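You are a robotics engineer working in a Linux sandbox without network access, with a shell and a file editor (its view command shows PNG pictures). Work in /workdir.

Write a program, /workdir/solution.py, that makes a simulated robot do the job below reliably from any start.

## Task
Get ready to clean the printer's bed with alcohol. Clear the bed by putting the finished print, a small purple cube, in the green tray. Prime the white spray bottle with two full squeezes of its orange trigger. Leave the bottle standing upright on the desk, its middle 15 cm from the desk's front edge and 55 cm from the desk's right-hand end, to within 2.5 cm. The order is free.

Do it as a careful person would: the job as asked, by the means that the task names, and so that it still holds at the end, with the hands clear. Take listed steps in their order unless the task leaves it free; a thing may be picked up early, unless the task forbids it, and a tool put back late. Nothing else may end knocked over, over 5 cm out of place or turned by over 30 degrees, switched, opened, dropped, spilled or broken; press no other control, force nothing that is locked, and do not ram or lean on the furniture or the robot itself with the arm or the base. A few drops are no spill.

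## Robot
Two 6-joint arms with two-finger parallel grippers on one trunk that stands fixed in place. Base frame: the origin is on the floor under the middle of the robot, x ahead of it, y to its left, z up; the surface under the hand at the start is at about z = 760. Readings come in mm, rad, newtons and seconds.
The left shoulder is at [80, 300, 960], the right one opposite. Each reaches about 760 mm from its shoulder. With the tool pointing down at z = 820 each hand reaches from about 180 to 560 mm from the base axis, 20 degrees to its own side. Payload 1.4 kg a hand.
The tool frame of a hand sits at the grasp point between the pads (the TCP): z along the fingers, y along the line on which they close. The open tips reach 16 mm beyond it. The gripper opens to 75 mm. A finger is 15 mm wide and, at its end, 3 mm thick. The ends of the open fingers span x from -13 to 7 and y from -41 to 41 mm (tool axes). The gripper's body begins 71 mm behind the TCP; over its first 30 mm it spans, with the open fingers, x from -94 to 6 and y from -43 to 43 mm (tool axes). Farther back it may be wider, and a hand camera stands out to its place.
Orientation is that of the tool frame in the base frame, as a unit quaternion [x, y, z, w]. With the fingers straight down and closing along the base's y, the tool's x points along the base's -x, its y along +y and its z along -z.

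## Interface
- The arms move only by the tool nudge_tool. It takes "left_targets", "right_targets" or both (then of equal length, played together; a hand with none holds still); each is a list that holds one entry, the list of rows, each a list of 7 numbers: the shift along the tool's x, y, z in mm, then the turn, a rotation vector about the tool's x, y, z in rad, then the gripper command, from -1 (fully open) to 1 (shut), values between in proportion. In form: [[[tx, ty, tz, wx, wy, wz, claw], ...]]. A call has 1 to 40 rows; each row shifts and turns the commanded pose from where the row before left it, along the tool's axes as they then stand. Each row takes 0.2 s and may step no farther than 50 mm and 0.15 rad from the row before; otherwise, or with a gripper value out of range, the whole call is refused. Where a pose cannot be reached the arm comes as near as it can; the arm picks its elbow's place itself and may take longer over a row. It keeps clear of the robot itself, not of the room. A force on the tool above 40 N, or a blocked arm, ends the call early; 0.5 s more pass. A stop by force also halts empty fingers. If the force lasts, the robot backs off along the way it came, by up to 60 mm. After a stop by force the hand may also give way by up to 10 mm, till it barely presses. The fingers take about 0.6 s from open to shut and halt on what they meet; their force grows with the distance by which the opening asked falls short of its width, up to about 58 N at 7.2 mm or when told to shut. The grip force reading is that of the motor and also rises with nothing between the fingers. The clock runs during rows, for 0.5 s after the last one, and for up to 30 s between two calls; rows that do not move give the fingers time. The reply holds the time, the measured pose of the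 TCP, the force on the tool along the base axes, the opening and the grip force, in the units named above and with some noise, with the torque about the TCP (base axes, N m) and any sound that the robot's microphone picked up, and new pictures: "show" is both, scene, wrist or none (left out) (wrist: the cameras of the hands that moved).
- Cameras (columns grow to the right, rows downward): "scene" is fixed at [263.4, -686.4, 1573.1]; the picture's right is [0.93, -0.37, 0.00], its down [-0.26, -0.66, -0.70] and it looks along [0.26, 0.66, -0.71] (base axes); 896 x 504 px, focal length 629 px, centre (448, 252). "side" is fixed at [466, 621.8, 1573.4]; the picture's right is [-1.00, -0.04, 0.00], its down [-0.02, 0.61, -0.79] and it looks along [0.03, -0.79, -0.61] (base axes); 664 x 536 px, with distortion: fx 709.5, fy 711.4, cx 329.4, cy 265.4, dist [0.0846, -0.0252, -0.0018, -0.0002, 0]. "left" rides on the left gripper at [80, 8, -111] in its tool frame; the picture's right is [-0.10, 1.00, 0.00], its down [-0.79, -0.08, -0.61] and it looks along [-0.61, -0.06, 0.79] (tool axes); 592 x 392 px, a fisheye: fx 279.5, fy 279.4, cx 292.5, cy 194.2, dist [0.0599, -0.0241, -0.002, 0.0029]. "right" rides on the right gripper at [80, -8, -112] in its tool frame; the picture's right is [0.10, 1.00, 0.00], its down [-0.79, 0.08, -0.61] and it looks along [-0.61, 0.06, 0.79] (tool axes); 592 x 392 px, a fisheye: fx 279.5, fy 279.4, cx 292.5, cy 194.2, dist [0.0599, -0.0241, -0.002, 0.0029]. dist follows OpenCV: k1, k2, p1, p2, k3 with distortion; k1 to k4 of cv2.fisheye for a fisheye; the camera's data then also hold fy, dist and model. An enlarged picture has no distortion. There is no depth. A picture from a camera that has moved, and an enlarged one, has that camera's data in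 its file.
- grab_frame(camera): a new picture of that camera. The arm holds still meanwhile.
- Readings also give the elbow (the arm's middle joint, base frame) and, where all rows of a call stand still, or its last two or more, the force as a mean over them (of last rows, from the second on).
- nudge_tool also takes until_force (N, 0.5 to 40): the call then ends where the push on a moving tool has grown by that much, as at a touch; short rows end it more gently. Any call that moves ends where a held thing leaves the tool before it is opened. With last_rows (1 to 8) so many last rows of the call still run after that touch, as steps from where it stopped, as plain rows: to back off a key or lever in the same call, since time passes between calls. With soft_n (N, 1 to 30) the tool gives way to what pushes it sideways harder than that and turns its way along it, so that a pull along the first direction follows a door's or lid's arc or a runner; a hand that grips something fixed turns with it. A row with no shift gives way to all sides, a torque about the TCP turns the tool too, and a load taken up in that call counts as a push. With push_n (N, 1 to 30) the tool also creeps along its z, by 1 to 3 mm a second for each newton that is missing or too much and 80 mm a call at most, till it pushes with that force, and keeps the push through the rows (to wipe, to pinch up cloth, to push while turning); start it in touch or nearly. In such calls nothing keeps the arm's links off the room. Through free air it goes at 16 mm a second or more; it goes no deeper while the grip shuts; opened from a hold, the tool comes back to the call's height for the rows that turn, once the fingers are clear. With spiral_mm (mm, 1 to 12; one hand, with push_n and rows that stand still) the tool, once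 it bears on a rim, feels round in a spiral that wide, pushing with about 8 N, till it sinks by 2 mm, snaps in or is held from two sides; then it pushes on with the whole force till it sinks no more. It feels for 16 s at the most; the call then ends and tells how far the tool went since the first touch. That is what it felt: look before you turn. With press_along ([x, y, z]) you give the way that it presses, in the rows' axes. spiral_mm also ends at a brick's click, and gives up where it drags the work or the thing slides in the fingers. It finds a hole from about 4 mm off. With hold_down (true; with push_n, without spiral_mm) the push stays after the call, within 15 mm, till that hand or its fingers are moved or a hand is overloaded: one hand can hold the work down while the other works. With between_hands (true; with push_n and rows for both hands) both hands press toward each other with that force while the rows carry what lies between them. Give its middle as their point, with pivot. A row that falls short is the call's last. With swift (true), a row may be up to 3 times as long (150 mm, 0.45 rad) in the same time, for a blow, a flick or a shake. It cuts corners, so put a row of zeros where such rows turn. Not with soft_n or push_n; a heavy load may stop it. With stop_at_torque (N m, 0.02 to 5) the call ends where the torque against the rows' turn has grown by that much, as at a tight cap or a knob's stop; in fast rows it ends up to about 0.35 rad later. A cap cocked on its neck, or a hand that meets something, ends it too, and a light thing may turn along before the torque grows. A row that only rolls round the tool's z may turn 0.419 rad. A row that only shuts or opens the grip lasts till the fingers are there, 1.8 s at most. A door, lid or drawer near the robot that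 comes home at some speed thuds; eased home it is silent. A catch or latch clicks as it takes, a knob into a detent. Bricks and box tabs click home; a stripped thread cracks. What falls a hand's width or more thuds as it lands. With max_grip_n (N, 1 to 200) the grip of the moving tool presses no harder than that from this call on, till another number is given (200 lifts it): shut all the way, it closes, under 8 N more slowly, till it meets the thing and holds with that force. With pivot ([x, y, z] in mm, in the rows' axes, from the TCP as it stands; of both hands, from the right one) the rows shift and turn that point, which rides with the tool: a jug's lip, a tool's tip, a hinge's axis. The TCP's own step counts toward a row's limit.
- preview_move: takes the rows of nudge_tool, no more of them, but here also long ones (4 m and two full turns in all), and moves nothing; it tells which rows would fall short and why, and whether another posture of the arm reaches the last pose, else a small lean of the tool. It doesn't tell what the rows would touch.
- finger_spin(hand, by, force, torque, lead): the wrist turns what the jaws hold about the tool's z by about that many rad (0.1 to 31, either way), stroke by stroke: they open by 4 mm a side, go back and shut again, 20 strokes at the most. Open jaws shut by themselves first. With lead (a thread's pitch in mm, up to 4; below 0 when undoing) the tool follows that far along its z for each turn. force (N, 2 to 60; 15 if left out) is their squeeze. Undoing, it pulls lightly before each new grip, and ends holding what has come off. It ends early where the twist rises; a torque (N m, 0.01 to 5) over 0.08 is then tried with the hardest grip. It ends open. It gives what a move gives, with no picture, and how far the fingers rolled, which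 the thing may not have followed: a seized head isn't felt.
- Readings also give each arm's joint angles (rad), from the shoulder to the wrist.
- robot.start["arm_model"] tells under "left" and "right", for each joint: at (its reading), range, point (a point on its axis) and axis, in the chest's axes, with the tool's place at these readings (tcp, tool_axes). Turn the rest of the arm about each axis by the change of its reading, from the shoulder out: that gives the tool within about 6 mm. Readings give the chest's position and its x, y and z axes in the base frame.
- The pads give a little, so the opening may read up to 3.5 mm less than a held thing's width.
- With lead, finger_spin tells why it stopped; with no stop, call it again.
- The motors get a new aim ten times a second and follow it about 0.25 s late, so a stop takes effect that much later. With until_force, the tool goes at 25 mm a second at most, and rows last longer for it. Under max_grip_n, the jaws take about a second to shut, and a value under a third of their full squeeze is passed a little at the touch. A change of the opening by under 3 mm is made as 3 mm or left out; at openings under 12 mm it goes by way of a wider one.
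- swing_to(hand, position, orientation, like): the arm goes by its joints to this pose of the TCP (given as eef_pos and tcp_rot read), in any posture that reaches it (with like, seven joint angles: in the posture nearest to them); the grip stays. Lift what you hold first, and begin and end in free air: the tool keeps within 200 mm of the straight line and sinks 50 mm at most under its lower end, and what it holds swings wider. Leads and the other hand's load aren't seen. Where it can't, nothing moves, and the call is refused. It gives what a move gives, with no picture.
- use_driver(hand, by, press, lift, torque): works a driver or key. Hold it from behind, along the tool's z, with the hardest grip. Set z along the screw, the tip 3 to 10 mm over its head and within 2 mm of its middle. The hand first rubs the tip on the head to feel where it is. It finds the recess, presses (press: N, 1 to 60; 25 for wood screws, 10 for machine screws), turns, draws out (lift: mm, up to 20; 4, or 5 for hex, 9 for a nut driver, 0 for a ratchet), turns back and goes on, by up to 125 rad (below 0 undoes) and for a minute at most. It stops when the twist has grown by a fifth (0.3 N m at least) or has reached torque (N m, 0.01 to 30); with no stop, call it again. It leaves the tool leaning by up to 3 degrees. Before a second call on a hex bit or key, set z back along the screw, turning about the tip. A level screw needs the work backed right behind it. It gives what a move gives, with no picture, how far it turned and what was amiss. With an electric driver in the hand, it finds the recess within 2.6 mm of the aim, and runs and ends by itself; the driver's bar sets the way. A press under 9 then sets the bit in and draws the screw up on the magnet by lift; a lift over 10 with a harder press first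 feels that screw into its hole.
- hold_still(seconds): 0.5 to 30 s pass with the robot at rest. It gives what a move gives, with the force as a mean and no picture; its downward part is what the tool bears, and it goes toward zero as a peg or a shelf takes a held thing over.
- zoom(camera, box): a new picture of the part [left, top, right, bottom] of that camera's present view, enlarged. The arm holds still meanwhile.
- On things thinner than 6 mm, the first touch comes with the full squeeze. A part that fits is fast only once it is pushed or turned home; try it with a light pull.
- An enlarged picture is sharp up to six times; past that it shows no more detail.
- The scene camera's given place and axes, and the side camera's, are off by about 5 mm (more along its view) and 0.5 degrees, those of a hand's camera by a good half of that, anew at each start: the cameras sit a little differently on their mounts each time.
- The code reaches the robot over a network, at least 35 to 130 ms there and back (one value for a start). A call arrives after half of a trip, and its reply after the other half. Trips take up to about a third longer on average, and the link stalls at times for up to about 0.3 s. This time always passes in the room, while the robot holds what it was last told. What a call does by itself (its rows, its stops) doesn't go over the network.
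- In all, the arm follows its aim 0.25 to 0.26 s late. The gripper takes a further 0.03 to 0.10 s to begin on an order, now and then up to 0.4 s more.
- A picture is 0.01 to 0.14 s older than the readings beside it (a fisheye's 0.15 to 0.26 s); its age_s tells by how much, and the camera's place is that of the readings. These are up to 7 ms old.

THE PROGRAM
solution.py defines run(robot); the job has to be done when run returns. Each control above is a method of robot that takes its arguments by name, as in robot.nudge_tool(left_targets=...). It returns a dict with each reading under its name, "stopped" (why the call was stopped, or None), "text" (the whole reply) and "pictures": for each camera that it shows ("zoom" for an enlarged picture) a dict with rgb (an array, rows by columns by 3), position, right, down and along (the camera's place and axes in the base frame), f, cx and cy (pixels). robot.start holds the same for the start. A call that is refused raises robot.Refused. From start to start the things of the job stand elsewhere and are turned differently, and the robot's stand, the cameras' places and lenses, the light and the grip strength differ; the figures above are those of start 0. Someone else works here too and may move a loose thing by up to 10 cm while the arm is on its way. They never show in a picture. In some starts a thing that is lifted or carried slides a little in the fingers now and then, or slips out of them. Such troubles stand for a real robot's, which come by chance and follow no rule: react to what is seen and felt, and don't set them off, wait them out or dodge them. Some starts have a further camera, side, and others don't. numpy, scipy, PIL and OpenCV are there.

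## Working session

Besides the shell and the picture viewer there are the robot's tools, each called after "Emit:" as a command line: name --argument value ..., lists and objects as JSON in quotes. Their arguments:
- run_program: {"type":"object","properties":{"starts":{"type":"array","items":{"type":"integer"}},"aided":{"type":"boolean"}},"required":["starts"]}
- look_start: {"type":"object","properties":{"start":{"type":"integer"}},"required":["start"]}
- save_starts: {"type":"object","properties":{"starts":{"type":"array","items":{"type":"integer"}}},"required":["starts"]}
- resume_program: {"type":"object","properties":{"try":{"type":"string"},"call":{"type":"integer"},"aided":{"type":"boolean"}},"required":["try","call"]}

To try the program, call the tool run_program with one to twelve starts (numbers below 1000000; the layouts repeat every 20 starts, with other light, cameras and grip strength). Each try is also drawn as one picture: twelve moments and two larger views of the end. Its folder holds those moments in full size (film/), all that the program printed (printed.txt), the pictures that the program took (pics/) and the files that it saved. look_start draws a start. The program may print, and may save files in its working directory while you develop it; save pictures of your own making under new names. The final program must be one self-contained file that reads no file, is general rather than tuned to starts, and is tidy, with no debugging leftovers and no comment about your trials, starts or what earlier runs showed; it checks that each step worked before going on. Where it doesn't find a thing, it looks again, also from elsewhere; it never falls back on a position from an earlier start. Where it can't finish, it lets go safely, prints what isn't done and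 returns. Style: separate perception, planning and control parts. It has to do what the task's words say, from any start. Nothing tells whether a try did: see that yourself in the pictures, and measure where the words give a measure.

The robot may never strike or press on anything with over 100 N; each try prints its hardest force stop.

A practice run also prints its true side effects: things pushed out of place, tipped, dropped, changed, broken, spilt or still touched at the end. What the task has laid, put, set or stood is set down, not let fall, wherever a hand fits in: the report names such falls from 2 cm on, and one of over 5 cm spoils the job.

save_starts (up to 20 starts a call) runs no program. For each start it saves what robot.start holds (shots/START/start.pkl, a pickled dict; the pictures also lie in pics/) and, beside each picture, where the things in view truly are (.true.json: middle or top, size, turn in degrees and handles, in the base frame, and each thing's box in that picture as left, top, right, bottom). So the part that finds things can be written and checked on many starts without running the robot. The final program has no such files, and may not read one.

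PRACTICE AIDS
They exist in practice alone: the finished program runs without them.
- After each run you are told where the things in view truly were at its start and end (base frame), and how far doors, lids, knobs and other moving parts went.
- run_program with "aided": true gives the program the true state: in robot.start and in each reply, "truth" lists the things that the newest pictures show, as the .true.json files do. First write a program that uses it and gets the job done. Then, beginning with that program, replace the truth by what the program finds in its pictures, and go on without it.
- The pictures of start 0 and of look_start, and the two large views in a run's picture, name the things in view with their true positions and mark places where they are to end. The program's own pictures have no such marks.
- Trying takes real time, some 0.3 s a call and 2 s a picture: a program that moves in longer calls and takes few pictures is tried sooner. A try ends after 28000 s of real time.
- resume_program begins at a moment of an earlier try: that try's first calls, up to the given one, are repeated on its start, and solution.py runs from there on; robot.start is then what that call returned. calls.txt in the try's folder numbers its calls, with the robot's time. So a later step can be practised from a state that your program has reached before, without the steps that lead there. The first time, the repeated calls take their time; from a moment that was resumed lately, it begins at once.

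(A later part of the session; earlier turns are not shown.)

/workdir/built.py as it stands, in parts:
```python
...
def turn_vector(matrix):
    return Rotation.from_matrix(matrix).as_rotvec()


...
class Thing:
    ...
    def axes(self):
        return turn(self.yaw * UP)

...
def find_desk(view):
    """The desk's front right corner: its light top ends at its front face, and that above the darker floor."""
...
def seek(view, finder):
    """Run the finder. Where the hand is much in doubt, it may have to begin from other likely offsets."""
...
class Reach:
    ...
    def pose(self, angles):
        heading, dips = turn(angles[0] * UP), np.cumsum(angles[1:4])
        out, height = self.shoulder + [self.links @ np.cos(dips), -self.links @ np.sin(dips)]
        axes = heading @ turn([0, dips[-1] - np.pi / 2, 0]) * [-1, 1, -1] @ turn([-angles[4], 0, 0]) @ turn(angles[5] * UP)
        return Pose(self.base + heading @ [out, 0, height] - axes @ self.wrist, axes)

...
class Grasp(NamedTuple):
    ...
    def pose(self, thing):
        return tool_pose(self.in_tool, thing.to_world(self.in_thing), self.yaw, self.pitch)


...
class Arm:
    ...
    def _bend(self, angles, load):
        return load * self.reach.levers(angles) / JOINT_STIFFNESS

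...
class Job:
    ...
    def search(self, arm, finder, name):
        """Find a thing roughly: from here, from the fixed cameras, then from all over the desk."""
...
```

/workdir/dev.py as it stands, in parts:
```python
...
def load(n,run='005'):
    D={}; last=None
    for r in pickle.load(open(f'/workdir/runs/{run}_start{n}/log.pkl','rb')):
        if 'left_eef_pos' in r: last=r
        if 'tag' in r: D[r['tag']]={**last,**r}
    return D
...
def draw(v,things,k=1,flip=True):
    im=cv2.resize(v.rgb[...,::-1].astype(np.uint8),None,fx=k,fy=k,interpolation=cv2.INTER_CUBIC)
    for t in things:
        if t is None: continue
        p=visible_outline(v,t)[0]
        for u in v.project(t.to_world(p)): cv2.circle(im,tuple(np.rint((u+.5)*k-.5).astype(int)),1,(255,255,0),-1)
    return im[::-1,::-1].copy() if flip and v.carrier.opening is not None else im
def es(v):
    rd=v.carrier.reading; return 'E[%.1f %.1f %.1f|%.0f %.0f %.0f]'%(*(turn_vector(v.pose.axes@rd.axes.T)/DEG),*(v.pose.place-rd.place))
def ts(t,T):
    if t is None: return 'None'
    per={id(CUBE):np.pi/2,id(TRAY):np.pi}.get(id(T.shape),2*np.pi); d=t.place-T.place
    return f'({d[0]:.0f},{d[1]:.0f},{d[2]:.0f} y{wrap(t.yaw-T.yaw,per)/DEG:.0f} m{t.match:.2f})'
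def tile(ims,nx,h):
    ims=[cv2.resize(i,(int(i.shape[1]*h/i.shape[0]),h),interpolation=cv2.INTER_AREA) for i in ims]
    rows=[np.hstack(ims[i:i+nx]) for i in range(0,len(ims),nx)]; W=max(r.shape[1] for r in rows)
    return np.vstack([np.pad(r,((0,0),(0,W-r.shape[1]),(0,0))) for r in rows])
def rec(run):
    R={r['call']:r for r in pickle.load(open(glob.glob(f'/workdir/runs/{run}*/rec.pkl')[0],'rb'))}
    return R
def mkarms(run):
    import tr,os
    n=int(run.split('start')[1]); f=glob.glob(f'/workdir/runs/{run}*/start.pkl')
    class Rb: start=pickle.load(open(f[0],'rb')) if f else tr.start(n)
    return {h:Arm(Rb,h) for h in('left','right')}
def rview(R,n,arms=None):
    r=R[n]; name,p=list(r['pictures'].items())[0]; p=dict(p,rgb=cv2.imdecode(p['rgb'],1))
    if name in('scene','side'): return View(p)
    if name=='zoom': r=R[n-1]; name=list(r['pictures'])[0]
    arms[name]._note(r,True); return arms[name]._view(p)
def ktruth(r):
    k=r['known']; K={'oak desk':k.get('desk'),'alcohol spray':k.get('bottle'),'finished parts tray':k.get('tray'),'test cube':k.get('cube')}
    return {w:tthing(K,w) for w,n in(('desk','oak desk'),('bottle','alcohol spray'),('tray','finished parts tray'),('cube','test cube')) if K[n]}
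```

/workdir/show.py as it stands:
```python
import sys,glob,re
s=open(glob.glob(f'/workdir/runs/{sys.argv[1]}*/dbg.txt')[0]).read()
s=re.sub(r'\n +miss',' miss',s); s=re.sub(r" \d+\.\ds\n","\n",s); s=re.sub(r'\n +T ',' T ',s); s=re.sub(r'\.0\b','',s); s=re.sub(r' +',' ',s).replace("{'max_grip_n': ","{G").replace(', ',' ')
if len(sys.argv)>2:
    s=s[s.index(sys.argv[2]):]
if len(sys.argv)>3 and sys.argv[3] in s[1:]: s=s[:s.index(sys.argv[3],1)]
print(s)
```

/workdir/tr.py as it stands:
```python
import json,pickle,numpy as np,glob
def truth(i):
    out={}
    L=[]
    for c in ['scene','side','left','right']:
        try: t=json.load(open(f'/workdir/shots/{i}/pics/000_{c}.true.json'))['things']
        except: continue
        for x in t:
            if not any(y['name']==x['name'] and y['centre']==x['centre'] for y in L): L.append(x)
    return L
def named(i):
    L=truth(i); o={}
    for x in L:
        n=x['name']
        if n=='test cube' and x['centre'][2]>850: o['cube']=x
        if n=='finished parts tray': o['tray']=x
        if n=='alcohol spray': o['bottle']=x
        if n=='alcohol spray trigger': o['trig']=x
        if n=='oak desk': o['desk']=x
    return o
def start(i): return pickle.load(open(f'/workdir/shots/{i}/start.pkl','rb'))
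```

```bash
cd /workdir && for r in 014_start13 014_start8; do python show.py $r "== place_bottle" | cut -c1-230 | head -48; done; python - <<'E'
import tr
s=tr.start(0); print(s['arm_model']['left']['range'], s['arm_model']['left']['at'])
E
```

```text
== place_bottle
== overview
 [62] plan_path (449 195 985) (330 270 1060) c19 m61
 63 102.4 l n18 d(-198 144 173) -> (328.6 266.5 1065.8) y4 p47 F(-1 -1 -2) w75 g0 miss (-0.5 -0.5 3.9) sag (7 12 -6 0 -9 8) 
 64 103.8 r n2 d(0 0 0) -> (338.7 -192.5 1017.2) y-1 p73 F(1 -1 0) w13.5 g0.1 {G200} 
 [65] find_tray tray(494 -305 760) y43 m0.98 err(7 -2 -0) y1 E(-1 -1.9 1.4)(4 0 4)
 [65] find_desk desk(389 -511 760) y1 m0.00 err(9 -1 0) y1 E(-1 -1.9 1.4)(4 0 4)
 [65] fit tray(493 -307 760) y43 m0.98 err(6 -4 -0) y1 | desk(387 -515 760) y0 m0.79 err(7 -5 -0) y0 E(-1 -1.8 0.7)(5 0 4)
 [65] find_desk desk(379 -495 760) y-0 m0.00 err(-1 15 0) y-0 E(0.2 -1.6 0.7)(4 1 2)
 [65] fit tray(494 -303 760) y42 m0.98 err(7 -0 -0) y0 | desk(387 -509 760) y-0 m0.80 err(7 1 0) y-0 | bottle(648 138 760) y269 m0.87 err(12 4 0) y1 E(-0.5 -1.9 0.9)(4 0 5)
 GOAL miss seen (109.9 92.9) true (105.2 90)
== carry_bottle
 66 108.7 l n2 d(0 0 0) -> (328 267.2 1067.5) y4 p47 F(-0 -1 -3) w49 g0 {G200} 
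 [66] plan_path (489 182 1006) c124 m90
 67 111.7 l n11 d(150 -108 -57) -> (488.1 183.8 1007.9) y-12 p44 F(-6 3 -3) w49 g0 miss (0.7 1.6 -7) sag (0 1 -8 2 -9 3) 
 68 112.5 l n1 d(0 0 0) -> (488 183.8 1008) y-12 p44 F(-4 1 -1) w49 g0.1 
 [69] find_bottle bottle(637 121 760) y264 m0.82 err(1 -13 0) y-4 E(5 1.6 -3.7)(1 -0 -12)
 [69] plan_neck_grasp (0 0 160) y-6 p4
 [69] plan_path (548 130 905) c47 m43
 70 116.7 l n9 d(90 -49 -51) -> (547.5 131.5 924.5) y-6 p1 F(-4 3 5) w49 g0 miss (1.5 -1.3 -0.1) sag (-2 -3 -2 3 4 -1) 
 [71] again bottle(627 127 760) y267 m0.79 err(-8 -7 -0) y-1 E(6.2 2.2 0)(2 -3 -19)
 72 118.9 l n3 d(26 6 -3) -> (573.3 135 925.3) y-6 p1 F(-5 2 4) w49 g0.2 miss (-0.3 -0.6 1.1) sag (-2 -2 -4 7 6 -1) 
 [73] again bottle(627 130 760) y266 m0.74 err(-8 -5 -0) y-2 E(6 2.1 0)(1 -3 -19)
 74 121.1 l n3 d(27 0 -1) -> (599.4 135.1 925.8) y-6 p1 F(-6 2 4) w49 g0.1 miss (-0.8 -0.8 1.9) sag (-1 2 -7 6 4 0) 
 [75] again bottle(626 131 760) y267 m0.65 err(-9 -4 -0) y-1 E(5.9 2.2 0.1)(1 -3 -18)
 76 123.4 l n4 d(22 -1 -2) -> (621.7 134.1 924) y-6 p1 F(-6 1 3) w49 g0.1 miss (-0.1 -0.6 0.3) sag (0 2 -8 13 1 6) 
 77 125.4 l n3 d(0 0 0) -> (622.6 134.1 923.3) y-6 p1 F(-2 1 2) w31.2 g32.7 {G40} 
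 78 126.4 l n2 d(7 -2 51) -> (623.8 133.4 927.2) y-6 p2 F(-0 -0 -9) w31.2 g32.3 T bottle [636 124 873] 88 tilt 1 miss (1.2 -0.7 -6) sag (-1 -11 2 0 5 4) L2.5
 79 127.4 l n2 d(-1 2 5) -> (623.4 134.4 927.3) y-6 p2 F(6 -2 -8) w31.2 g32.6 T bottle [635 124 873] 88 tilt 1 miss (0.8 0.3 -5.8) sag (-1 -8 -0 -2 3 6) L3.2
 80 128.4 l n2 d(2 -0 8) -> (622.8 134.5 927.4) y-6 p2 F(5 -2 -7) w31.2 g32.4 T bottle [635 125 873] 88 tilt 1 miss (0.2 0.4 -5.7) sag (1 -9 -4 7 0 3) L3.9
 81 129.4 l n2 d(2 -2 8) -> (622.6 134.9 928.2) y-6 p2 F(6 -3 -10) w31.2 g32.1 miss (0 0.8 -4.9) sag (-1 -6 -6 6 2 5) L4.6
 82 130.4 l n2 d(2 -0 8) -> (622.7 134.9 930.2) y-6 p2 F(9 -3 -10) w31.2 g32.5 T bottle [635 125 874] 88 tilt 1 miss (0.2 0.8 -2.9) sag (-0 -2 -6 5 3 3) L5.3
 83 131.4 l n2 d(0 0 12) -> (621.9 134.9 943.5) y-6 p1 F(3 -1 -8) w31.2 g32.4 T bottle [635 125 888] 88 tilt 0 miss (-0.3 0.7 -1.4) sag (-0 -4 -7 8 6 1) L5.3
 84 132.4 l n2 d(-16 -17 4) -> (607.2 120.5 942.5) y-6 p2 F(5 -2 -9) w31.2 g33 T bottle [620 113 887] 88 tilt 1 miss (0.4 -0.3 -2.1) sag (0 -7 -2 -2 6 -1) L5.3
 85 133.9 l n2 d(-16 -13 3) -> (586 109.6 924.2) y-6 p5 F(-1 -0 -2) w31 g31.1 stopped in row 2 (left hand): the arm was blocked; the commanded pose is now the measured one T bottle [597 104 873] 88 tilt 3
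 86 134.9 l n2 d(0 2 -10) -> (587.9 109.6 922.4) y-5 p2 F(-0 0 1) w30.8 g29.9 T bottle [602 103 872] 89 tilt 0 miss (2.2 -0.2 -0.1) sag (2 -1 6 -5 -5 3) 
 87 135.9 l n2 d(-1 -2 -1) -> (588.2 109.6 922.2) y-6 p1 F(-1 0 1) w30.8 g30.8 miss (2.6 -0.2 -0.4) sag (-1 -3 5 7 -2 3) 
 88 136.9 l n2 d(1 0 13) -> (588.4 109.4 923.7) y-6 p1 F(2 -1 -2) w30.8 g29.9 miss (2.8 -0.5 1.1) sag (0 -3 6 4 -2 1) 
 89 137.9 l n2 d(-0 -0 -0) -> (588.4 109.4 923.6) y-6 p1 F(3 -1 -3) w30.8 g29.9 miss (2.8 -0.5 1) sag (0 -3 6 4 -2 1) 
 90 138.9 l n2 d(0 -0 0) -> (588.4 109.4 923.6) y-6 p1 F(2 -1 -3) w30.8 g30.1 miss (2.8 -0.5 1) sag (0 -3 6 4 -2 1) 
 91 140.5 l n4 d(0 0 0) -> (589.7 108.7 931.9) y-6 p-0 F(2 -1 -3) w48.8 g0.4 {G200} 
 92 142.3 l n6 d(-56 4 7) -> (535.2 110.7 945.9) y-6 p-4 F(2 -0 -1) w48.8 g0 miss (4.2 -3.5 15) sag (1 -9 9 40 -1 -4) 
 93 143.1 l n1 d(0 0 0) -> (535 110.6 946) y-6 p-4 F(3 -1 -3) w48.8 g0.1 
!! SETBACK carry_bottle the left arm was stopped in row 2 (left hand): the arm was blocked; the commanded pose is now the measured one
!! SETBACK place_bottle the left arm was stopped in row 2 (left hand): the arm was blocked; the commanded pose is now the measured one
== place_bottle
== overview
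 [93] plan_path (433 189 994) (330 270 1060) c12 m28
== place_bottle
== overview
 [58] plan_path (441 157 985) (330 270 1060) c18 m76
 59 100.9 l n20 d(-180 226 181) -> (328 269 1063.8) y4 p49 F(2 -3 2) w74.6 g0.1 miss (-0.5 1.5 3.7) sag (-5 2 4 -4 7 -5) 
 60 102.4 r n2 d(0 0 0) -> (344.9 -161 1033.7) y-3 p61 F(2 1 1) w14.1 g0 {G200} 
 [61] find_tray tray(459 -117 760) y-1 m0.96 err(-13 20 0) y1 E(-3.7 10.5 3.7)(-11 -3 -16)
 [61] find_desk desk(375 -497 760) y2 m0.00 err(-5 13 0) y2 E(-3.7 10.5 3.7)(-11 -3 -16)
 [61] fit tray(460 -119 760) y-2 m0.96 err(-12 18 0) y-0 | desk(369 -494 760) y0 m0.80 err(-11 16 -0) y0 E(-3.5 10.3 2.6)(-11 -4 -16)
 [61] find_bottle bottle(598 73 760) y254 m0.92 err(-10 23 0) y1 E(-2.4 10 2.9)(-12 -3 -22)
 [61] find_desk desk(363 -479 760) y-0 m0.00 err(-17 31 0) y-0 E(-2.4 10 2.9)(-12 -3 -22)
 [61] fit tray(460 -115 760) y-2 m0.98 err(-12 22 -0) y0 | desk(368 -483 760) y-0 m0.78 err(-12 27 -0) y-0 | bottle(602 75 760) y255 m0.86 err(-6 25 0) y2 E(-2.7 10 2.8)(-11 -3 -19)
 GOAL miss seen (82.9 3.7) true (77.5 5.8)
== carry_bottle
 62 109.2 l n2 d(0 0 0) -> (327.5 269.3 1064.7) y4 p48 F(0 -2 -1) w48.6 g0.1 {G200} 
 [62] plan_path (451 138 1006) c128 m91
 63 112 l n11 d(93 -158 -59) -> (447.1 136.6 1002.9) y-18 p46 F(1 1 -0) w48.6 g0.1 miss (-1.1 -0.8 -5.8) sag (-1 -1 -5 -0 2 -0) 
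 64 112.9 l n1 d(0 0 0) -> (447.1 136.6 1002.9) y-18 p46 F(-2 2 -1) w48.6 g0.1 
 [65] find_bottle bottle(609 37 760) y252 m0.83 err(0 -13 0) y-1 E(3.8 -0 -4.3)(2 1 -4)
 [65] plan_neck_grasp (0 0 160) y-18 p4
 [65] plan_path (524 64 905) c47 m45
 66 117.2 l n9 d(102 -76 -43) -> (519.4 64.9 914.7) y-17 p2 F(-3 3 4) w48.6 g0.1 miss (-0.8 -0.8 -0.3) sag (-1 -4 -8 10 6 3) 
 [67] again bottle(604 43 760) y252 m0.78 err(-5 -7 0) y-1 E(5 -0.5 -0.6)(2 -2 -8)
 68 119.6 l n4 d(33 -2 -4) -> (552 61 915.6) y-17 p3 F(-5 1 2) w48.6 g0.1 miss (-0 0.1 2.1) sag (1 1 -8 8 1 7) 
 [69] again bottle(604 46 760) y252 m0.79 err(-5 -4 -0) y-1 E(4.9 -0.5 -0.6)(2 -1 -8)
 70 121.8 l n3 d(26 -5 -3) -> (578.5 55.5 914.5) y-17 p3 F(-5 1 3) w48.6 g0 miss (0.5 -0.3 1.5) sag (1 4 -5 2 -0 8) 
 [71] again bottle(603 47 760) y251 m0.70 err(-5 -3 -0) y-2 E(4.8 -0.5 -0.6)(1 -2 -8)
 72 124.2 l n4 d(20 -6 -2) -> (598.2 49.3 911.4) y-17 p3 F(-6 3 2) w48.6 g0.1 miss (-0.3 -0.5 -1.2) sag (1 3 -4 0 2 8) 
 73 126.1 l n3 d(0 0 0) -> (599.4 49.8 911.4) y-17 p3 F(-3 2 3) w30.7 g39.8 {G40} 
 74 127.1 l n2 d(8 -3 52) -> (599.2 50.3 914.5) y-17 p4 F(1 -0 -6) w30.5 g40 T bottle [605 42 873] 73 tilt 1 miss (-0.2 0.5 -6.8) sag (0 -11 -5 5 4 8) L2.5
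 75 128.1 l n2 d(2 -1 8) -> (599 50.5 915) y-17 p4 F(-0 0 -6) w30.5 g39.8 T bottle [604 42 873] 73 tilt 1 miss (-0.4 0.7 -6.3) sag (1 -7 -5 -2 2 6) L3.2
 76 129.2 l n2 d(2 -1 8) -> (599.2 50.7 915.1) y-17 p4 F(-1 -0 -6) w30.5 g40 miss (-0.2 0.9 -6.2) sag (1 -5 -3 -7 3 6) L3.9
 77 130.2 l n2 d(3 -2 12) -> (599.6 51.1 915.7) y-17 p4 F(-5 2 -5) w30.5 g40.1 T bottle [604 43 873] 73 tilt 1 miss (0.2 1.3 -5.6) sag (0 -5 -4 -8 1 5) L4.6
 78 131.8 l n2 d(3 -1 8) -> (598.6 50.7 912.7) y-17 p4 F(-0 0 -0) w30.5 g39.8 stopped in row 2 (left hand): the arm was blocked; the commanded pose is now the measured one
 79 132.8 l n2 d(-0 1 -9) -> (598.4 51.2 911.3) y-17 p3 F(-0 0 4) w30.5 g39.9 miss (-0.2 0.5 -0.1) sag (1 6 -5 -6 2 2) 
 80 133.9 l n2 d(0 0 -0) -> (598.7 51.4 911.7) y-17 p3 F(-1 1 2) w30.5 g39.6 miss (0.1 0.7 0.3) sag (-0 6 -4 -7 5 4) 
 81 134.9 l n2 d(0 0 0) -> (599 51.7 911.8) y-17 p3 F(-1 -0 2) w30.5 g39.3 miss (0.4 1 0.4) sag (0 6 -4 -5 3 3) 
 82 135.9 l n2 d(0 0 -0) -> (599 51.7 911.8) y-17 p3 F(-1 -1 2) w30.5 g39.9 miss (0.4 1 0.4) sag (1 6 -4 -5 2 3) 
 83 137 l n2 d(0 0 0) -> (599 51.7 911.8) y-17 p3 F(-2 -0 3) w30.5 g39.8 miss (0.4 1 0.4) sag (1 5 -4 -5 1 4) 
 84 138.4 l n4 d(0 0 0) -> (599.2 52.2 911.3) y-17 p3 F(-2 0 2) w48.6 g0.1 {G200} T bottle [602 44 872] 73 tilt 0
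 85 140.3 l n6 d(-55 17 14) -> (545.9 69.6 913.6) y-17 p3 F(3 0 -3) w48.6 g0 miss (2.4 -0 2.9) sag (-2 -5 0 11 6 1) 
!! SETBACK carry_bottle the left arm was stopped in row 2 (left hand): the arm was blocked; the commanded pose is now the measured one
!! SETBACK place_bottle the left arm was stopped in row 2 (left hand): the arm was blocked; the commanded pose is now the measured one
== place_bottle
== overview
 [85] plan_path (439 169 983) (330 270 1060) c19 m52
 86 145.5 l n20 d(-161 161 234) -> (325.3 270.2 1061.3) y4 p49 F(-0 -2 -4) w48.6 g0 miss (-3.8 1.8 0.7) sag (-7 13 -8 6 7 1) 
 87 146.5 r n2 d(0 0 0) -> (345 -161.3 1033.1) y-3 p61 F(-0 0 -1) w14.1 g0 {G200} 
 [88] find_tray tray(460 -117 760) y-2 m0.97 err(-12 20 -0) y0 E(-3.3 10.3 2.8)(-11 -3 -17)
[[-2.58309, 3.01942], [-1.53589, 2.05949], [0.0, 0.0], [0.03491, 3.05433], [-1.53589, 1.53589], [0.03491, 3.10669], [-2.05949, 2.05949]] [-0.00471, 0.46513, 0.0, 1.62752, 1.0451, 1.57638, -0.00419]
```

```bash
cd /workdir && grep -l "blocked" runs/*/dbg.txt; grep -h "blocked" runs/*/dbg.txt | grep -v SETB | cut -c1-150; ls runs/014_start8; head -c 1500 runs/014_start8/calls.txt; python - <<'E'
from dev import *
R=rec('014_start8'); print(R[78]['text']); print(R[77]['text'])
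E
```

```text
runs/011_start4/dbg.txt
runs/014_start13/dbg.txt
runs/014_start8/dbg.txt
  162 235.6 l n3 d(5 -1 21) -> (558.8 214.8 935.3) y1 p7 F(0 -0 -1) w32.6 g36.0  stopped in row 3 (left hand): the arm was blocked; the commanded pose
  187 275.9 l n3 d(6 3 21) -> (541.8 221.7 934.6) y-4 p6 F(-0 0 -0) w32.6 g37.1  stopped in row 3 (left hand): the arm was blocked; the commanded pose
  210 311.9 l n3 d(3 -1 12) -> (532.0 219.1 961.5) y-10 p1 F(-0 0 -0) w31.6 g35.7  stopped in row 3 (left hand): the arm was blocked; the commanded po
  85 133.9 l n2 d(-16 -13 3) -> (586.0 109.6 924.2) y-6 p5 F(-1 -0 -2) w31.0 g31.1  stopped in row 2 (left hand): the arm was blocked; the commanded p
  78 131.8 l n2 d(3 -1 8) -> (598.6 50.7 912.7) y-17 p4 F(-0 0 -0) w30.5 g39.8  stopped in row 2 (left hand): the arm was blocked; the commanded pose 
calls.txt
dbg.txt
film
film.png
jl.pkl
pics
printed.txt
rec.pkl
solution.py
start.pkl
1 3.8 s nudge_tool
2 7.5 s nudge_tool
3 8.9 s nudge_tool
4 9.8 s nudge_tool
5 16.5 s nudge_tool
6 18.1 s nudge_tool
7 19.0 s nudge_tool
8 19.8 s zoom
9 20.9 s nudge_tool
10 23.9 s nudge_tool
11 24.8 s nudge_tool
12 25.6 s nudge_tool
13 26.4 s nudge_tool
14 27.0 s zoom
15 29.5 s nudge_tool
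16 30.3 s nudge_tool
17 30.6 s zoom
18 32.1 s nudge_tool
19 33.0 s nudge_tool
20 33.2 s zoom
21 34.8 s nudge_tool
22 38.2 s nudge_tool
23 39.9 s nudge_tool
24 40.7 s nudge_tool
25 46.6 s nudge_tool
26 47.5 s nudge_tool
27 48.9 s nudge_tool
28 49.7 s nudge_tool
29 51.3 s nudge_tool
30 52.5 s nudge_tool
31 53.8 s nudge_tool
32 55.4 s nudge_tool
33 56.8 s nudge_tool
34 61.4 s nudge_tool
35 62.2 s nudge_tool
36 62.8 s zoom
37 64.8 s nudge_tool
38 65.9 s nudge_tool
39 68.7 s nudge_tool
40 69.6 s nudge_tool
41 73.4 s nudge_tool
42 74.2 s nudge_tool
43 75.6 s nudge_tool
44 76.4 s nudge_tool
45 77.9 s nudge_tool
46 78.7 s nudge_tool
47 80.4 s nudge_tool
48 81.6 s nudge_tool
49 83.3 s nudge_tool
50 84.9 s nudge_tool
51 86.0 s nudge_tool
52 86.8 s nudge_tool
53 88.2 s nudge_tool
54 89.7 s nudge_tool
55 91.3 s nudge_tool
56 92.5 s nudge_tool
57 94.0 s nudge_tool
58 95.8 s nudge_tool
59 100.9 s nudge_tool
60 102.4 s nudge_tool
61 103.2 s nudge_tool
62 109.2 s nudge_tool
63 112.0 s nudge_tool
64 112.9 s nudge_tool
65 113.7 s nudge_tool
66 117.2 s nudge_tool
67 118.0 s nudge_tool
68 119.6 s nudge_tool
69 120.4 s nudge_tool
70 121.8 s nudge_tool
71 122.6 s nudge_tool
72 124.2 s nudge_tool
73 126.1 s nudge_t: 131.8
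left_eef_pos: [598.6, 50.7, 912.7]
left_tcp_rot: [0.088, 0.729, -0.126, 0.668]
left_wrist_force: [-0.4, 0.3, -0.5]
left_torque: [0.01, 0.11, -0.01]
left_gripper_width: 30.5
left_gripper_force: 39.8
left_joint angles: [0.475, 0.698, 0.0, 1.95, -0.998, 1.738, 0.079]
left_elbow: [229.0, 213.0, 1161.9]
right_eef_pos: [345.0, -161.4, 1032.9]
right_tcp_rot: [0.034, 0.967, 0.03, 0.249]
right_wrist_force: [-0.2, -0.7, -0.4]
right_torque: [-0.04, -0.01, 0.05]
right_gripper_width: 14.1
right_gripper_force: 0.0
right_joint angles: [0.487, -0.105, 0.0, 1.745, 1.03, 1.763, 0.511]
right_elbow: [53.0, -303.9, 1223.2]
left joints allow a turn about the tool's z of: [2.094, -1.92]
chest position: [-0.1, 0.1, 960.1]
chest axes: [[1.0, 0.0, 0.0], [0.0, 1.0, 0.0], [0.0, 0.0, 1.0]]
stops so far: 1
stopped in row 2 (left hand): the arm was blocked; the commanded pose is now the measured one
t: 130.2
left_eef_pos: [599.6, 51.1, 915.7]
left_tcp_rot: [0.087, 0.726, -0.127, 0.671]
left_wrist_force: [-5.0, 1.7, -4.9]
left_torque: [-0.03, -0.06, 0.07]
left_gripper_width: 30.5
left_gripper_force: 40.1
left_joint angles: [0.473, 0.696, 0.0, 1.95, -1.005, 1.737, 0.079]
left_elbow: [228.0, 214.1, 1163.1]
right_eef_pos: [344.6, -161.4, 1033.4]
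right_tcp_rot: [0.034, 0.967, 0.03, 0.249]
right_wrist_force: [1.5, 0.7, -0.3]
right_torque: [-0.02, 0.02, 0.03]
right_gripper_width: 14.1
right_gripper_force: 0.1
right_joint angles: [0.487, -0.105, 0.0, 1.744, 1.03, 1.763, 0.511]
right_elbow: [53.0, -303.9, 1223.2]
left joints allow a turn about the tool's z of: [2.094, -1.92]
chest position: [-0.0, 0.1, 960.1]
chest axes: [[1.0, 0.0, -0.0001], [0.0, 1.0, 0.0], [0.0001, 0.0, 1.0]]
```

```bash
cd /workdir && cat > t34.py <<'E'
from dev import *
import re
for run in ['012_start1','012_start3','012_start4','013_start5','013_start6','013_start7','013_start8','013_start9','013_start10','014_start8','014_start11','014_start13']:
    try: JL=pickle.load(open(f'runs/{run}/jl.pkl','rb'))
    except Exception as e: print(run,e); continue
    arm=mkarms(run)['left']; txt=open(f'runs/{run}/dbg.txt').read().split('\n')
    ms=[(i,l) for i,l in enumerate(txt) if l.startswith('        miss')]
    print(run,len(ms),len(JL)); out=[]
    for (i,l),j in zip(ms,JL):
        m=re.search(r'L(\d+\.\d)',l)
        if not m: continue
        L=float(m.group(1)); side,l0,lead,sag,ang,tg,claw=j
        cmd=ang+lead+sag+arm._bend(ang,L); a,b=arm.reach.pose(cmd),arm.reach.pose(ang)
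        out.append('%.0f/%.0f%s'%(np.linalg.norm(a.place-b.place),1000*np.linalg.norm(turn_vector(a.axes.T@b.axes)),'!' if 'blocked' in ''.join(txt[i+1:i+2]) else ''))
    print('   ',' '.join(out))
E
python t34.py
```

```text
012_start1 77 77
    46/96 54/124 63/157 67/174 75/199 77/204 78/213 82/213 72/206 72/205 67/202 67/197 63/189 60/184 58/184 56/182 37/139 38/137 29/101 18/63 6/28 37/98 39/116 45/134 50/156 55/172 56/172 57/171 53/168 52/169 34/142 31/127 28/106 18/74 9/42
012_start3 75 75
    36/120 46/162 44/155 49/170 52/183 53/189 53/177 48/164 45/160 49/166 47/163 47/159 47/157 48/161 47/158 43/160 35/132 25/90 14/53 4/20 36/109 44/140 51/166 56/185 60/203 63/211 58/183 50/169 41/161 33/130 20/81 16/62 6/26
012_start4 51 51
    38/108 45/138 54/173 61/195 64/201 61/182 50/165 53/171 50/164 49/160 50/158 49/156 48/152 46/151 47/153 43/150 28/114 17/71 11/43 3/11
013_start5 49 49
    36/116 40/139 46/160 49/170 53/187 55/185 45/157 46/155 46/161 46/157 48/162 50/161 52/179 40/135 23/83 13/49 4/17
013_start6 52 52
    38/118 47/158 53/179 57/191 61/202 58/192 49/171 49/167 48/165 48/169 48/164 47/159 48/156 46/155 46/155 43/163 30/112 21/74 9/30 1/9
013_start7 59 59
    34/106 42/145 48/165 50/175 47/165 39/149 39/145 40/146 39/140 41/156 20/91 14/60 5/26 4/7
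013_start8 82 82
    46/118 49/136 57/163 64/186 71/206 75/218 71/200 69/204 66/200 63/202 60/199 58/192 44/162 38/140 28/104 17/65 7/30
013_start9 57 57
    41/110 49/136 58/176 65/200 65/201 69/209 63/182 49/162 51/166 48/161 48/153 46/149 45/150 43/146 39/145 32/129 19/78 10/42 3/9
013_start10 47 47
    32/104 39/140 42/153 45/168 47/177 44/156 39/140 39/145 41/147 38/150 25/107 18/76 9/42 5/18
014_start8 64 64
    45/111 53/139 61/165 73/206! 39/96 47/126 55/152 66/187 73/211 77/217 71/193 67/196 65/194 64/195 61/193 47/160 34/127 20/73 7/31 3/6
014_start11 63 63
    38/108 47/149 53/174 59/195 61/200 57/189 48/166 46/161 46/155 44/157 43/157 47/180 28/109 19/77 11/45 3/15
014_start13 69 69
    43/108 48/133 56/154 64/180 70/203 68/192 71/211! 25/52 32/80 41/116 45/131 48/129 45/125 46/136 48/144 42/126 41/128 33/123 20/77 10/38 1/11 4/12
```

```bash
cd /workdir && grep -n "126.1\|127.1" runs/014_start8/calls.txt; cat > solution.py <<'E'
import numpy as np
from scipy.spatial.transform import Rotation
def run(robot):
    f=open('dbg.txt','w',buffering=1)
    r=robot.start; p0=np.array(r['left_eef_pos']); R=Rotation.from_quat(r['left_tcp_rot']).as_matrix()
    def go(rows,**k): return robot.nudge_tool(left_targets=[[[float(x) for x in row]+[1.0] for row in rows]],**k)
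    for n,step,rot in (1,-10,0),(2,-10,0),(3,-10,0),(8,-10,0),(1,-10,0.0025),(2,-10,0.0025),(1,-25,0):
        tot=0; out=[]
        R=Rotation.from_quat(r['left_tcp_rot']).as_matrix(); z0=r['left_eef_pos'][2]; Rc=R.copy()
        while abs(tot)<140:
            rows=[]
            for i in range(n):
                w=np.array([0,-rot*step/n,0.]); w=w*np.sign((R@[0,1,0])[1])
                rows.append([*(np.array([0,0,step/n])@Rc),*w]); Rc=Rc@Rotation.from_rotvec(w).as_matrix()
            t0=r['t']; r=go(rows); tot+=step
            out.append('%.0f(F%.0f,%.1fs)'%(z0+tot-r['left_eef_pos'][2],r['left_wrist_force'][2],r['t']-t0))
            if r['stopped']: out.append(r['stopped'][:60]); break
        print(n,step,rot,' '.join(out),file=f)
        if not r['stopped']:
            r=go([[*(np.array([0,0,-tot/4])@Rc),*(Rotation.from_matrix(Rc.T@R).as_rotvec()/4)]]*4); print('  back',r['stopped'],r['left_eef_pos'],file=f)
        r=go([[0]*6]*2)
E
```

```text
73:73 126.1 s nudge_tool
74:74 127.1 s nudge_tool
```

Emit:
resume_program --try "014_start8" --call 73

```text
start 8: the program ran to its end; ended at 245 s after 100 calls; force stops 0; side effects: spray is still touched; picture: runs/015_start8/film.png
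truly, at the start (base frame, mm): test cube middle [690.0, -104.0, 918.0], turned -154.0 degrees; finished parts tray middle [472.0, -137.0, 775.0], turned -2.0 degrees; alcohol spray trigger middle [616.0, 25.0, 940.0], turned to -0.0 degrees (shut 0.0, open 20.0); alcohol spray middle [616.0, 56.0, 872.0], turned 90.0 degrees; oak desk middle [796.0, 395.0, 380.0], turned -90.0 degrees; printed bracket middle [412.0, -186.0, 782.0], turned -2.0 degrees; printed bracket middle [478.0, -184.0, 782.0], turned 10.0 degrees; test cube middle [440.0, -140.0, 774.0], turned 15.0 degrees; test cube middle [404.0, -132.0, 774.0], turned -2.0 degrees; printed gear middle [401.0, -82.0, 767.0], turned -2.0 degrees; printed gear middle [446.0, -80.0, 767.0], turned 18.0 degrees; printed gear middle [531.0, -92.0, 767.0], turned 38.0 degrees; front right levelling wheel middle [680.0, -285.0, 875.0], turned to -0.0 degrees (shut -1080.0, open 1080.0); printed bracket middle [695.0, 290.0, 778.0], turned -66.0 degrees; front left levelling wheel middle [680.0, -113.0, 875.0], turned to -0.0 degrees (shut -1080.0, open 1080.0); test cube middle [710.0, 408.0, 770.0], turned -39.0 degrees
truly, at the end (base frame, mm): test cube middle [539.0, -165.0, 774.0], turned -169.0 degrees; finished parts tray middle [472.0, -137.0, 775.0], turned -2.0 degrees; alcohol spray trigger middle [610.0, 10.0, 951.0], turned to -0.0 degrees (shut 0.0, open 20.0); alcohol spray middle [587.0, 49.0, 892.0], turned 80.0 degrees; oak desk middle [796.0, 395.0, 380.0], turned -90.0 degrees; front left levelling wheel middle [680.0, -113.0, 875.0], turned to 0.0 degrees (shut -1080.0, open 1080.0); printer start button middle [779.0, -50.0, 869.0], slid to -0.0 (shut 0.0, open 2.0); menu knob middle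 [779.0, -50.0, 865.0], turned to 0.0 degrees (shut 0.0, open 280.0); printed gear middle [531.0, -92.0, 767.0], turned 38.0 degrees; printed bracket middle [412.0, -186.0, 782.0], turned -2.0 degrees; light bar switch middle [792.0, -32.0, 803.0], turned to 13.0 degrees (shut -13.0, open 13.0); test cube middle [404.0, -132.0, 774.0], turned -2.0 degrees; printed gear middle [446.0, -80.0, 767.0], turned 18.0 degrees; test cube middle [440.0, -140.0, 774.0], turned 15.0 degrees; printed bracket middle [478.0, -184.0, 782.0], turned 10.0 degrees; printed gear middle [401.0, -82.0, 767.0], turned -2.0 degrees
truly, parts that move: alcohol spray trigger turns from 0 (shut) to 20 (open) degrees: -0 at the start, -0 to 20 on the way, -0 at the end; front right levelling wheel turns from -1080 (shut) to 1080 (open) degrees: -0 at the start, -0 to -0 on the way, 0 at the end; front left levelling wheel turns from -1080 (shut) to 1080 (open) degrees: -0 at the start, -0 to -0 on the way, 0 at the end; print bed slides from -50 (shut) to 110 (open) mm: 110 at the start, 110 to 110 on the way, 110 at the end; printer start button slides from 0 (shut) to 2 (open) mm: -0 at the start, -0 to -0 on the way, -0 at the end; menu knob turns from 0 (shut) to 280 (open) degrees: 0 at the start, 0 to 0 on the way, 0 at the end; left hot end fan turns from 0 (shut) to 360 (open) degrees: 0 at the start, 0 to 0 on the way, 0 at the end; rear left levelling wheel turns from -1080 (shut) to 1080 (open) degrees: -0 at the start, -0 to -0 on the way, 0 at the end
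```

```bash
cd /workdir && cat runs/015_start8/dbg.txt
```

```text
1 -10 0 -10(F4,0.8s) -20(F5,0.8s) -29(F7,0.9s) -39(F6,0.8s) -49(F9,0.8s) -59(F7,0.9s) -68(F9,0.8s) -78(F9,0.9s) -87(F10,0.8s) -96(F10,0.8s) -112(F1,1.4s) stopped in row 1 (left hand): the arm was blocked; the comma
2 -10 0 -10(F2,1.0s) -20(F2,0.9s) -29(F6,1.0s) -39(F5,0.8s) -48(F8,1.1s) -59(F5,0.8s) -68(F9,1.0s) -78(F6,0.9s) -87(F7,1.0s) -97(F6,0.9s) -107(F8,1.0s) -117(F7,0.9s) -126(F9,1.0s) -136(F10,0.8s)
  back None [634.8, 38.7, 918.1]
3 -10 0 -9(F-4,1.2s) -18(F-1,1.3s) -29(F-2,1.2s) -38(F1,1.2s) -47(F2,1.3s) -56(F2,1.2s) -65(F4,1.2s) -74(F4,1.2s) -83(F5,1.3s) -92(F6,1.2s) -101(F6,1.2s) -110(F6,1.3s) -119(F9,1.2s) -130(F10,1.3s)
  back None [630.9, 38.5, 920.3]
8 -10 0 -9(F-4,2.3s) -18(F1,2.2s) -28(F1,2.2s) -38(F2,2.3s) -47(F2,2.2s) -57(F2,2.2s) -66(F4,2.3s) -75(F4,2.2s) -84(F6,2.2s) -93(F6,2.3s) -103(F7,2.2s) -112(F6,2.3s) -121(F7,2.2s) -130(F7,2.2s)
  back None [625.0, 41.6, 919.7]
1 -10 0.0025 -9(F-7,0.9s) -19(F-7,0.8s) -28(F-2,0.8s) -37(F0,0.9s) -46(F0,0.8s) -56(F-1,0.8s) -64(F4,0.9s) -73(F3,0.8s) -81(F4,0.8s) -90(F3,0.9s) -98(F4,0.8s) -106(F3,0.8s) -114(F5,0.8s) -122(F5,0.9s)
  back None [607.7, 46.0, 913.8]
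2 -10 0.0025 -8(F-6,1.1s) -17(F-4,1.0s) -26(F-2,1.1s) -36(F-2,1.0s) -44(F0,1.0s) -52(F2,1.0s) -61(F0,1.1s) -69(F1,1.0s) -76(F2,1.0s) -83(F5,1.1s) -91(F1,1.0s) -94(F4,1.0s) -101(F9,1.0s) -110(F8,1.1s)
  back None [591.5, 51.8, 910.2]
1 -25 0 -25(F-2,0.9s) -46(F3,0.9s) -68(F6,0.8s) -96(F8,0.8s) -123(F10,0.8s) -148(F6,0.9s)
  back None [590.7, 53.4, 940.0]
```

```bash
cd /workdir && cat > solution.py <<'E'
import numpy as np
from scipy.spatial.transform import Rotation
def run(robot):
    f=open('dbg.txt','w',buffering=1)
    r=robot.start
    def go(rows,**k): return robot.nudge_tool(left_targets=[[[float(x) for x in row]+[1.0] for row in rows]],**k)
    def show(tag,r): print(tag,r['t'],r['left_eef_pos'],r['left_tcp_rot'],r['left_wrist_force'],r['left_gripper_width'],r['left_gripper_force'],r['left_joint angles'],r['stopped'],r['text'].split('\n')[-1],file=f)
    show('start',r)
    p=robot.preview_move(left_targets=[[[0,0,0,0,0,0,1.0]]]); print(p,file=f)
    r=go([[10,0,0,0,0,0]]*4); show('down40',r)
    p=robot.preview_move(left_targets=[[[0,0,0,0,0,0,1.0]]]); print(p['text'],file=f)
    for i in range(2):
        try:
            r=robot.swing_to(hand='left',position=r['left_eef_pos'],orientation=r['left_tcp_rot'],like=r['left_joint angles']); show('swing',r)
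        except robot.Refused as e: print('refused',e,file=f)
    r=go([[0]*6]*2); show('still',r)
    # lift with the wrist bent, several ways
    R=Rotation.from_quat(r['left_tcp_rot']).as_matrix(); p0=np.array(r['left_eef_pos']); q0=r['left_tcp_rot']
    for up,w in (30,.08),(50,.14),(70,.19),(85,.2),(95,.2):
        Rn=R@Rotation.from_rotvec([0,-w,0]).as_matrix()
        try:
            r=robot.swing_to(hand='left',position=(p0+[0,0,up]).tolist(),orientation=Rotation.from_matrix(Rn).as_quat().tolist(),like=r['left_joint angles']); show(f'swing up {up}',r)
        except robot.Refused as e: print('refused',e,file=f)
    for d in (-40,0,95),(-80,-10,95),(-80,-10,70):
        try:
            r=robot.swing_to(hand='left',position=(p0+d).tolist(),orientation=Rotation.from_matrix(Rn).as_quat().tolist(),like=r['left_joint angles']); show(f'swing {d}',r)
        except robot.Refused as e: print('refused',e,file=f)
E
```

```text
(no output)
```

Emit:
resume_program --try "014_start8" --call 73

```text
start 8: the program ran to its end; ended at 138 s after 14 calls; force stops 0; side effects: spray is still touched; picture: runs/016_start8/film.png
truly, at the start (base frame, mm): test cube middle [690.0, -104.0, 918.0], turned -154.0 degrees; finished parts tray middle [472.0, -137.0, 775.0], turned -2.0 degrees; alcohol spray trigger middle [616.0, 25.0, 940.0], turned to -0.0 degrees (shut 0.0, open 20.0); alcohol spray middle [616.0, 56.0, 872.0], turned 90.0 degrees; oak desk middle [796.0, 395.0, 380.0], turned -90.0 degrees; printed bracket middle [412.0, -186.0, 782.0], turned -2.0 degrees; printed bracket middle [478.0, -184.0, 782.0], turned 10.0 degrees; test cube middle [440.0, -140.0, 774.0], turned 15.0 degrees; test cube middle [404.0, -132.0, 774.0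], turned -2.0 degrees; printed gear middle [401.0, -82.0, 767.0], turned -2.0 degrees; printed gear middle [446.0, -80.0, 767.0], turned 18.0 degrees; printed gear middle [531.0, -92.0, 767.0], turned 38.0 degrees; front right levelling wheel middle [680.0, -285.0, 875.0], turned to -0.0 degrees (shut -1080.0, open 1080.0); printed bracket middle [695.0, 290.0, 778.0], turned -66.0 degrees; front left levelling wheel middle [680.0, -113.0, 875.0], turned to -0.0 degrees (shut -1080.0, open 1080.0); test cube middle [710.0, 408.0, 770.0], turned -39.0 degrees
truly, at the end (base frame, mm): test cube middle [539.0, -165.0, 774.0], turned -169.0 degrees; finished parts tray middle [472.0, -137.0, 775.0], turned -2.0 degrees; alcohol spray trigger middle [519.0, -1.0, 963.0], turned to -0.0 degrees (shut 0.0, open 20.0); alcohol spray middle [528.0, 31.0, 896.0], turned 73.0 degrees; oak desk middle [796.0, 395.0, 380.0], turned -90.0 degrees; printed gear middle [531.0, -92.0, 767.0], turned 38.0 degrees; printed gear middle [446.0, -80.0, 767.0], turned 18.0 degrees; front left levelling wheel middle [680.0, -113.0, 875.0], turned to 0.0 degrees (shut -1080.0, open 1080.0); printed gear middle [401.0, -82.0, 767.0], turned -2.0 degrees; printed bracket middle [412.0, -186.0, 782.0], turned -2.0 degrees; test cube middle [440.0, -140.0, 774.0], turned 15.0 degrees; test cube middle [404.0, -132.0, 774.0], turned -2.0 degrees; printed bracket middle [478.0, -184.0, 782.0], turned 10.0 degrees; printer start button middle [779.0, -50.0, 869.0], slid to -0.0 (shut 0.0, open 2.0); menu knob middle [779.0, -50.0, 865.0], turned to 0.0 degrees (shut 0.0, open 280.0); light bar switch middle [792.0, -32.0, 803.0], turned to 13.0 degrees (shut -13.0, open 13.0)
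truly, parts that move: alcohol spray trigger turns from 0 (shut) to 20 (open) degrees: -0 at the start, -0 to -0 on the way, -0 at the end; front right levelling wheel turns from -1080 (shut) to 1080 (open) degrees: -0 at the start, -0 to -0 on the way, -0 at the end; front left levelling wheel turns from -1080 (shut) to 1080 (open) degrees: -0 at the start, -0 to -0 on the way, 0 at the end; printer start button slides from 0 (shut) to 2 (open) mm: -0 at the start, -0 to -0 on the way, -0 at the end; menu knob turns from 0 (shut) to 280 (open) degrees: 0 at the start, 0 to 0 on the way, 0 at the end; light bar switch turns from -13 (shut) to 13 (open) degrees: 13 at the start, 13 to 13 on the way, 13 at the end; printer power switch turns from -13 (shut) to 13 (open) degrees: 13 at the start, 13 to 13 on the way, 13 at the end
```

```bash
cd /workdir && cat runs/016_start8/dbg.txt
```

```text
start 126.1 [599.5, 49.7, 911.2] [0.085, 0.721, -0.13, 0.675] [-3.8, 1.4, 2.3] 30.7 40.8 [0.475, 0.716, 0.0, 1.953, -1.04, 1.737, 0.084] None chest axes: [[1.0, 0.0, 0.0], [0.0, 1.0, 0.0], [0.0, 0.0, 1.0]]
{'stopped': None, 'text': 'every row is in reach', 'every row is in reach': '', 'pictures': {}}
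down40 127.6 [604.6, 47.1, 909.7] [0.078, 0.682, -0.136, 0.714] [-5.1, 1.8, 6.6] 29.4 34.2 [0.48, 0.805, 0.0, 1.943, -1.237, 1.749, 0.065] None chest axes: [[1.0, 0.0, 0.0001], [0.0, 1.0, 0.0], [-0.0001, 0.0, 1.0]]
every row is in reach
swing 128.6 [605.1, 47.0, 912.3] [0.078, 0.68, -0.135, 0.716] [-0.6, 1.0, -1.9] 29.4 34.2 [0.48, 0.801, 0.0, 1.943, -1.237, 1.749, 0.061] None chest axes: [[1.0, 0.0, 0.0], [0.0, 1.0, 0.0], [0.0, 0.0, 1.0]]
swing 129.5 [605.2, 47.3, 912.3] [0.078, 0.68, -0.135, 0.716] [0.0, 0.0, 0.5] 29.4 34.2 [0.478, 0.801, 0.0, 1.943, -1.237, 1.749, 0.061] None chest axes: [[1.0, 0.0, 0.0], [0.0, 1.0, 0.0], [0.0, 0.0, 1.0]]
still 130.5 [605.2, 47.3, 912.2] [0.078, 0.68, -0.135, 0.716] [-0.5, 0.6, -0.9] 29.4 34.2 [0.478, 0.801, 0.0, 1.943, -1.237, 1.749, 0.061] None chest axes: [[1.0, 0.0, 0.0], [0.0, 1.0, 0.0], [0.0, 0.0, 1.0]]
swing up 30 131.4 [603.2, 47.6, 913.8] [0.079, 0.678, -0.132, 0.719] [3.8, -2.3, -5.2] 29.4 34.0 [0.482, 0.798, 0.0, 1.951, -1.25, 1.754, 0.054] None chest axes: [[1.0, 0.0, -0.0001], [0.0, 1.0, 0.0], [0.0001, 0.0, 1.0]]
swing up 50 132.2 [601.7, 47.6, 914.9] [0.082, 0.677, -0.129, 0.72] [5.9, -2.7, -7.5] 29.4 34.5 [0.485, 0.792, 0.0, 1.958, -1.253, 1.758, 0.044] None chest axes: [[1.0, 0.0, 0.0], [0.0, 1.0, 0.0], [0.0, 0.0, 1.0]]
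swing up 70 133.1 [600.5, 48.7, 916.2] [0.086, 0.677, -0.124, 0.72] [8.3, -2.8, -11.0] 29.4 34.2 [0.485, 0.784, 0.0, 1.967, -1.25, 1.758, 0.031] None chest axes: [[1.0, 0.0, -0.0001], [0.0, 1.0, 0.0], [0.0001, 0.0, 1.0]]
swing up 85 133.9 [601.3, 49.8, 927.3] [0.086, 0.677, -0.122, 0.721] [2.4, -2.8, -6.5] 29.4 34.1 [0.483, 0.75, 0.0, 1.967, -1.215, 1.759, 0.028] None chest axes: [[1.0, 0.0, -0.0001], [0.0, 1.0, 0.0], [0.0001, 0.0, 1.0]]
swing up 95 134.8 [601.5, 49.9, 937.2] [0.086, 0.677, -0.122, 0.721] [6.2, -2.4, -11.9] 29.4 33.7 [0.483, 0.723, 0.0, 1.967, -1.189, 1.759, 0.028] None chest axes: [[1.0, 0.0, -0.0001], [0.0, 1.0, 0.0], [0.0001, 0.0, 1.0]]
swing (-40, 0, 95) 135.7 [562.1, 48.3, 937.7] [0.093, 0.68, -0.12, 0.717] [5.8, -2.3, -11.8] 29.4 34.0 [0.531, 0.632, 0.0, 2.131, -1.251, 1.799, 0.017] None chest axes: [[1.0, 0.0, -0.0001], [0.0, 1.0, 0.0], [0.0001, 0.0, 1.0]]
swing (-80, -10, 95) 136.6 [522.5, 37.0, 942.8] [0.098, 0.676, -0.118, 0.721] [5.2, -3.0, -9.3] 29.4 34.2 [0.611, 0.559, 0.0, 2.262, -1.318, 1.874, -0.002] None chest axes: [[1.0, 0.0, -0.0001], [0.0, 1.0, 0.0], [0.0001, 0.0, 1.0]]
swing (-80, -10, 70) 137.5 [522.1, 37.8, 937.2] [0.091, 0.666, -0.121, 0.73] [0.4, 0.7, -1.5] 29.4 33.9 [0.611, 0.602, 0.0, 2.267, -1.398, 1.88, -0.002] None chest axes: [[1.0, 0.0, -0.0001], [0.0, 1.0, 0.0], [0.0001, 0.0, 1.0]]
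```

```bash
cd /workdir && cat > t35.py <<'E'
from dev import *
R=rec('014_start11'); arms=mkarms('014_start11')
ims=[]
for n in 4,6,8,11:
    v=rview(R,n,arms); T=ktruth(R[n]); t=seek(v,find_tray); d=find_desk(v)
    print(n,ts(d,T['desk']),es(v))
    ims.append(draw(v,[t,d],2))
cv2.imwrite('pics/a.png',tile(ims,2,600))
E
python t35.py; grep -c . runs/014_start11/dbg.txt; grep "GOAL\|SETB" runs/014_start11/dbg.txt | cut -c1-100
```

```text
4 (47,-1,0 y3 m0.00) E[1.4 -1.3 -0.8|0 1 4]
6 (30,-0,0 y2 m0.00) E[1.1 -2.1 -0.5|1 1 1]
8 (240,-8,0 y-2 m0.00) E[1.4 -1.3 -0.6|0 0 4]
11 (-2,-7,0 y-1 m0.00) E[1.3 -1.2 -0.8|0 1 5]
426
      GOAL miss seen (38.6 109.3) true (28.0 117.0)
      GOAL miss seen (35.2 109.7) true (28.0 117.0)
      GOAL miss seen (-207.5 484.4) true (28.0 117.0)
!! SETBACK overview the desk's corner and the tray were not found
!! SETBACK get_bearings the desk's corner and the tray were not found
      GOAL miss seen (35.5 110.4) true (28.0 117.0)
      GOAL miss seen (35.6 111.1) true (28.0 117.0)
      GOAL miss seen (-219.7 115.4) true (28.0 117.0)
!! SETBACK overview the desk's corner and the tray were not found
!! SETBACK get_bearings the desk's corner and the tray were not found
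      GOAL miss seen (-203.4 450.8) true (28.0 117.0)
      GOAL miss seen (35.5 109.8) true (28.0 117.0)
      GOAL miss seen (-211.3 471.8) true (28.0 117.0)
!! SETBACK overview the desk's corner and the tray were not found
!! SETBACK get_bearings the desk's corner and the tray were not found
      GOAL miss seen (36.1 109.2) true (28.0 117.0)
      GOAL miss seen (35.1 110.7) true (28.0 117.0)
      GOAL miss seen (-219.7 113.5) true (28.0 117.0)
!! SETBACK overview the desk's corner and the tray were not found
!! SETBACK get_bearings the desk's corner and the tray were not found
      GOAL miss seen (-213.9 471.8) true (28.0 117.0)
      GOAL miss seen (37.6 113.8) true (28.0 117.0)
      GOAL miss seen (-220.0 113.5) true (28.0 117.0)
!! SETBACK overview the desk's corner and the tray were not found
!! SETBACK get_bearings the desk's corner and the tray were not found
      GOAL miss seen (34.6 115.1) true (28.0 117.0)
      GOAL miss seen (28.0 106.0) true (24.4 105.0)
      GOAL miss seen (1.7 -2.1) true (-1.6 2.0)
```

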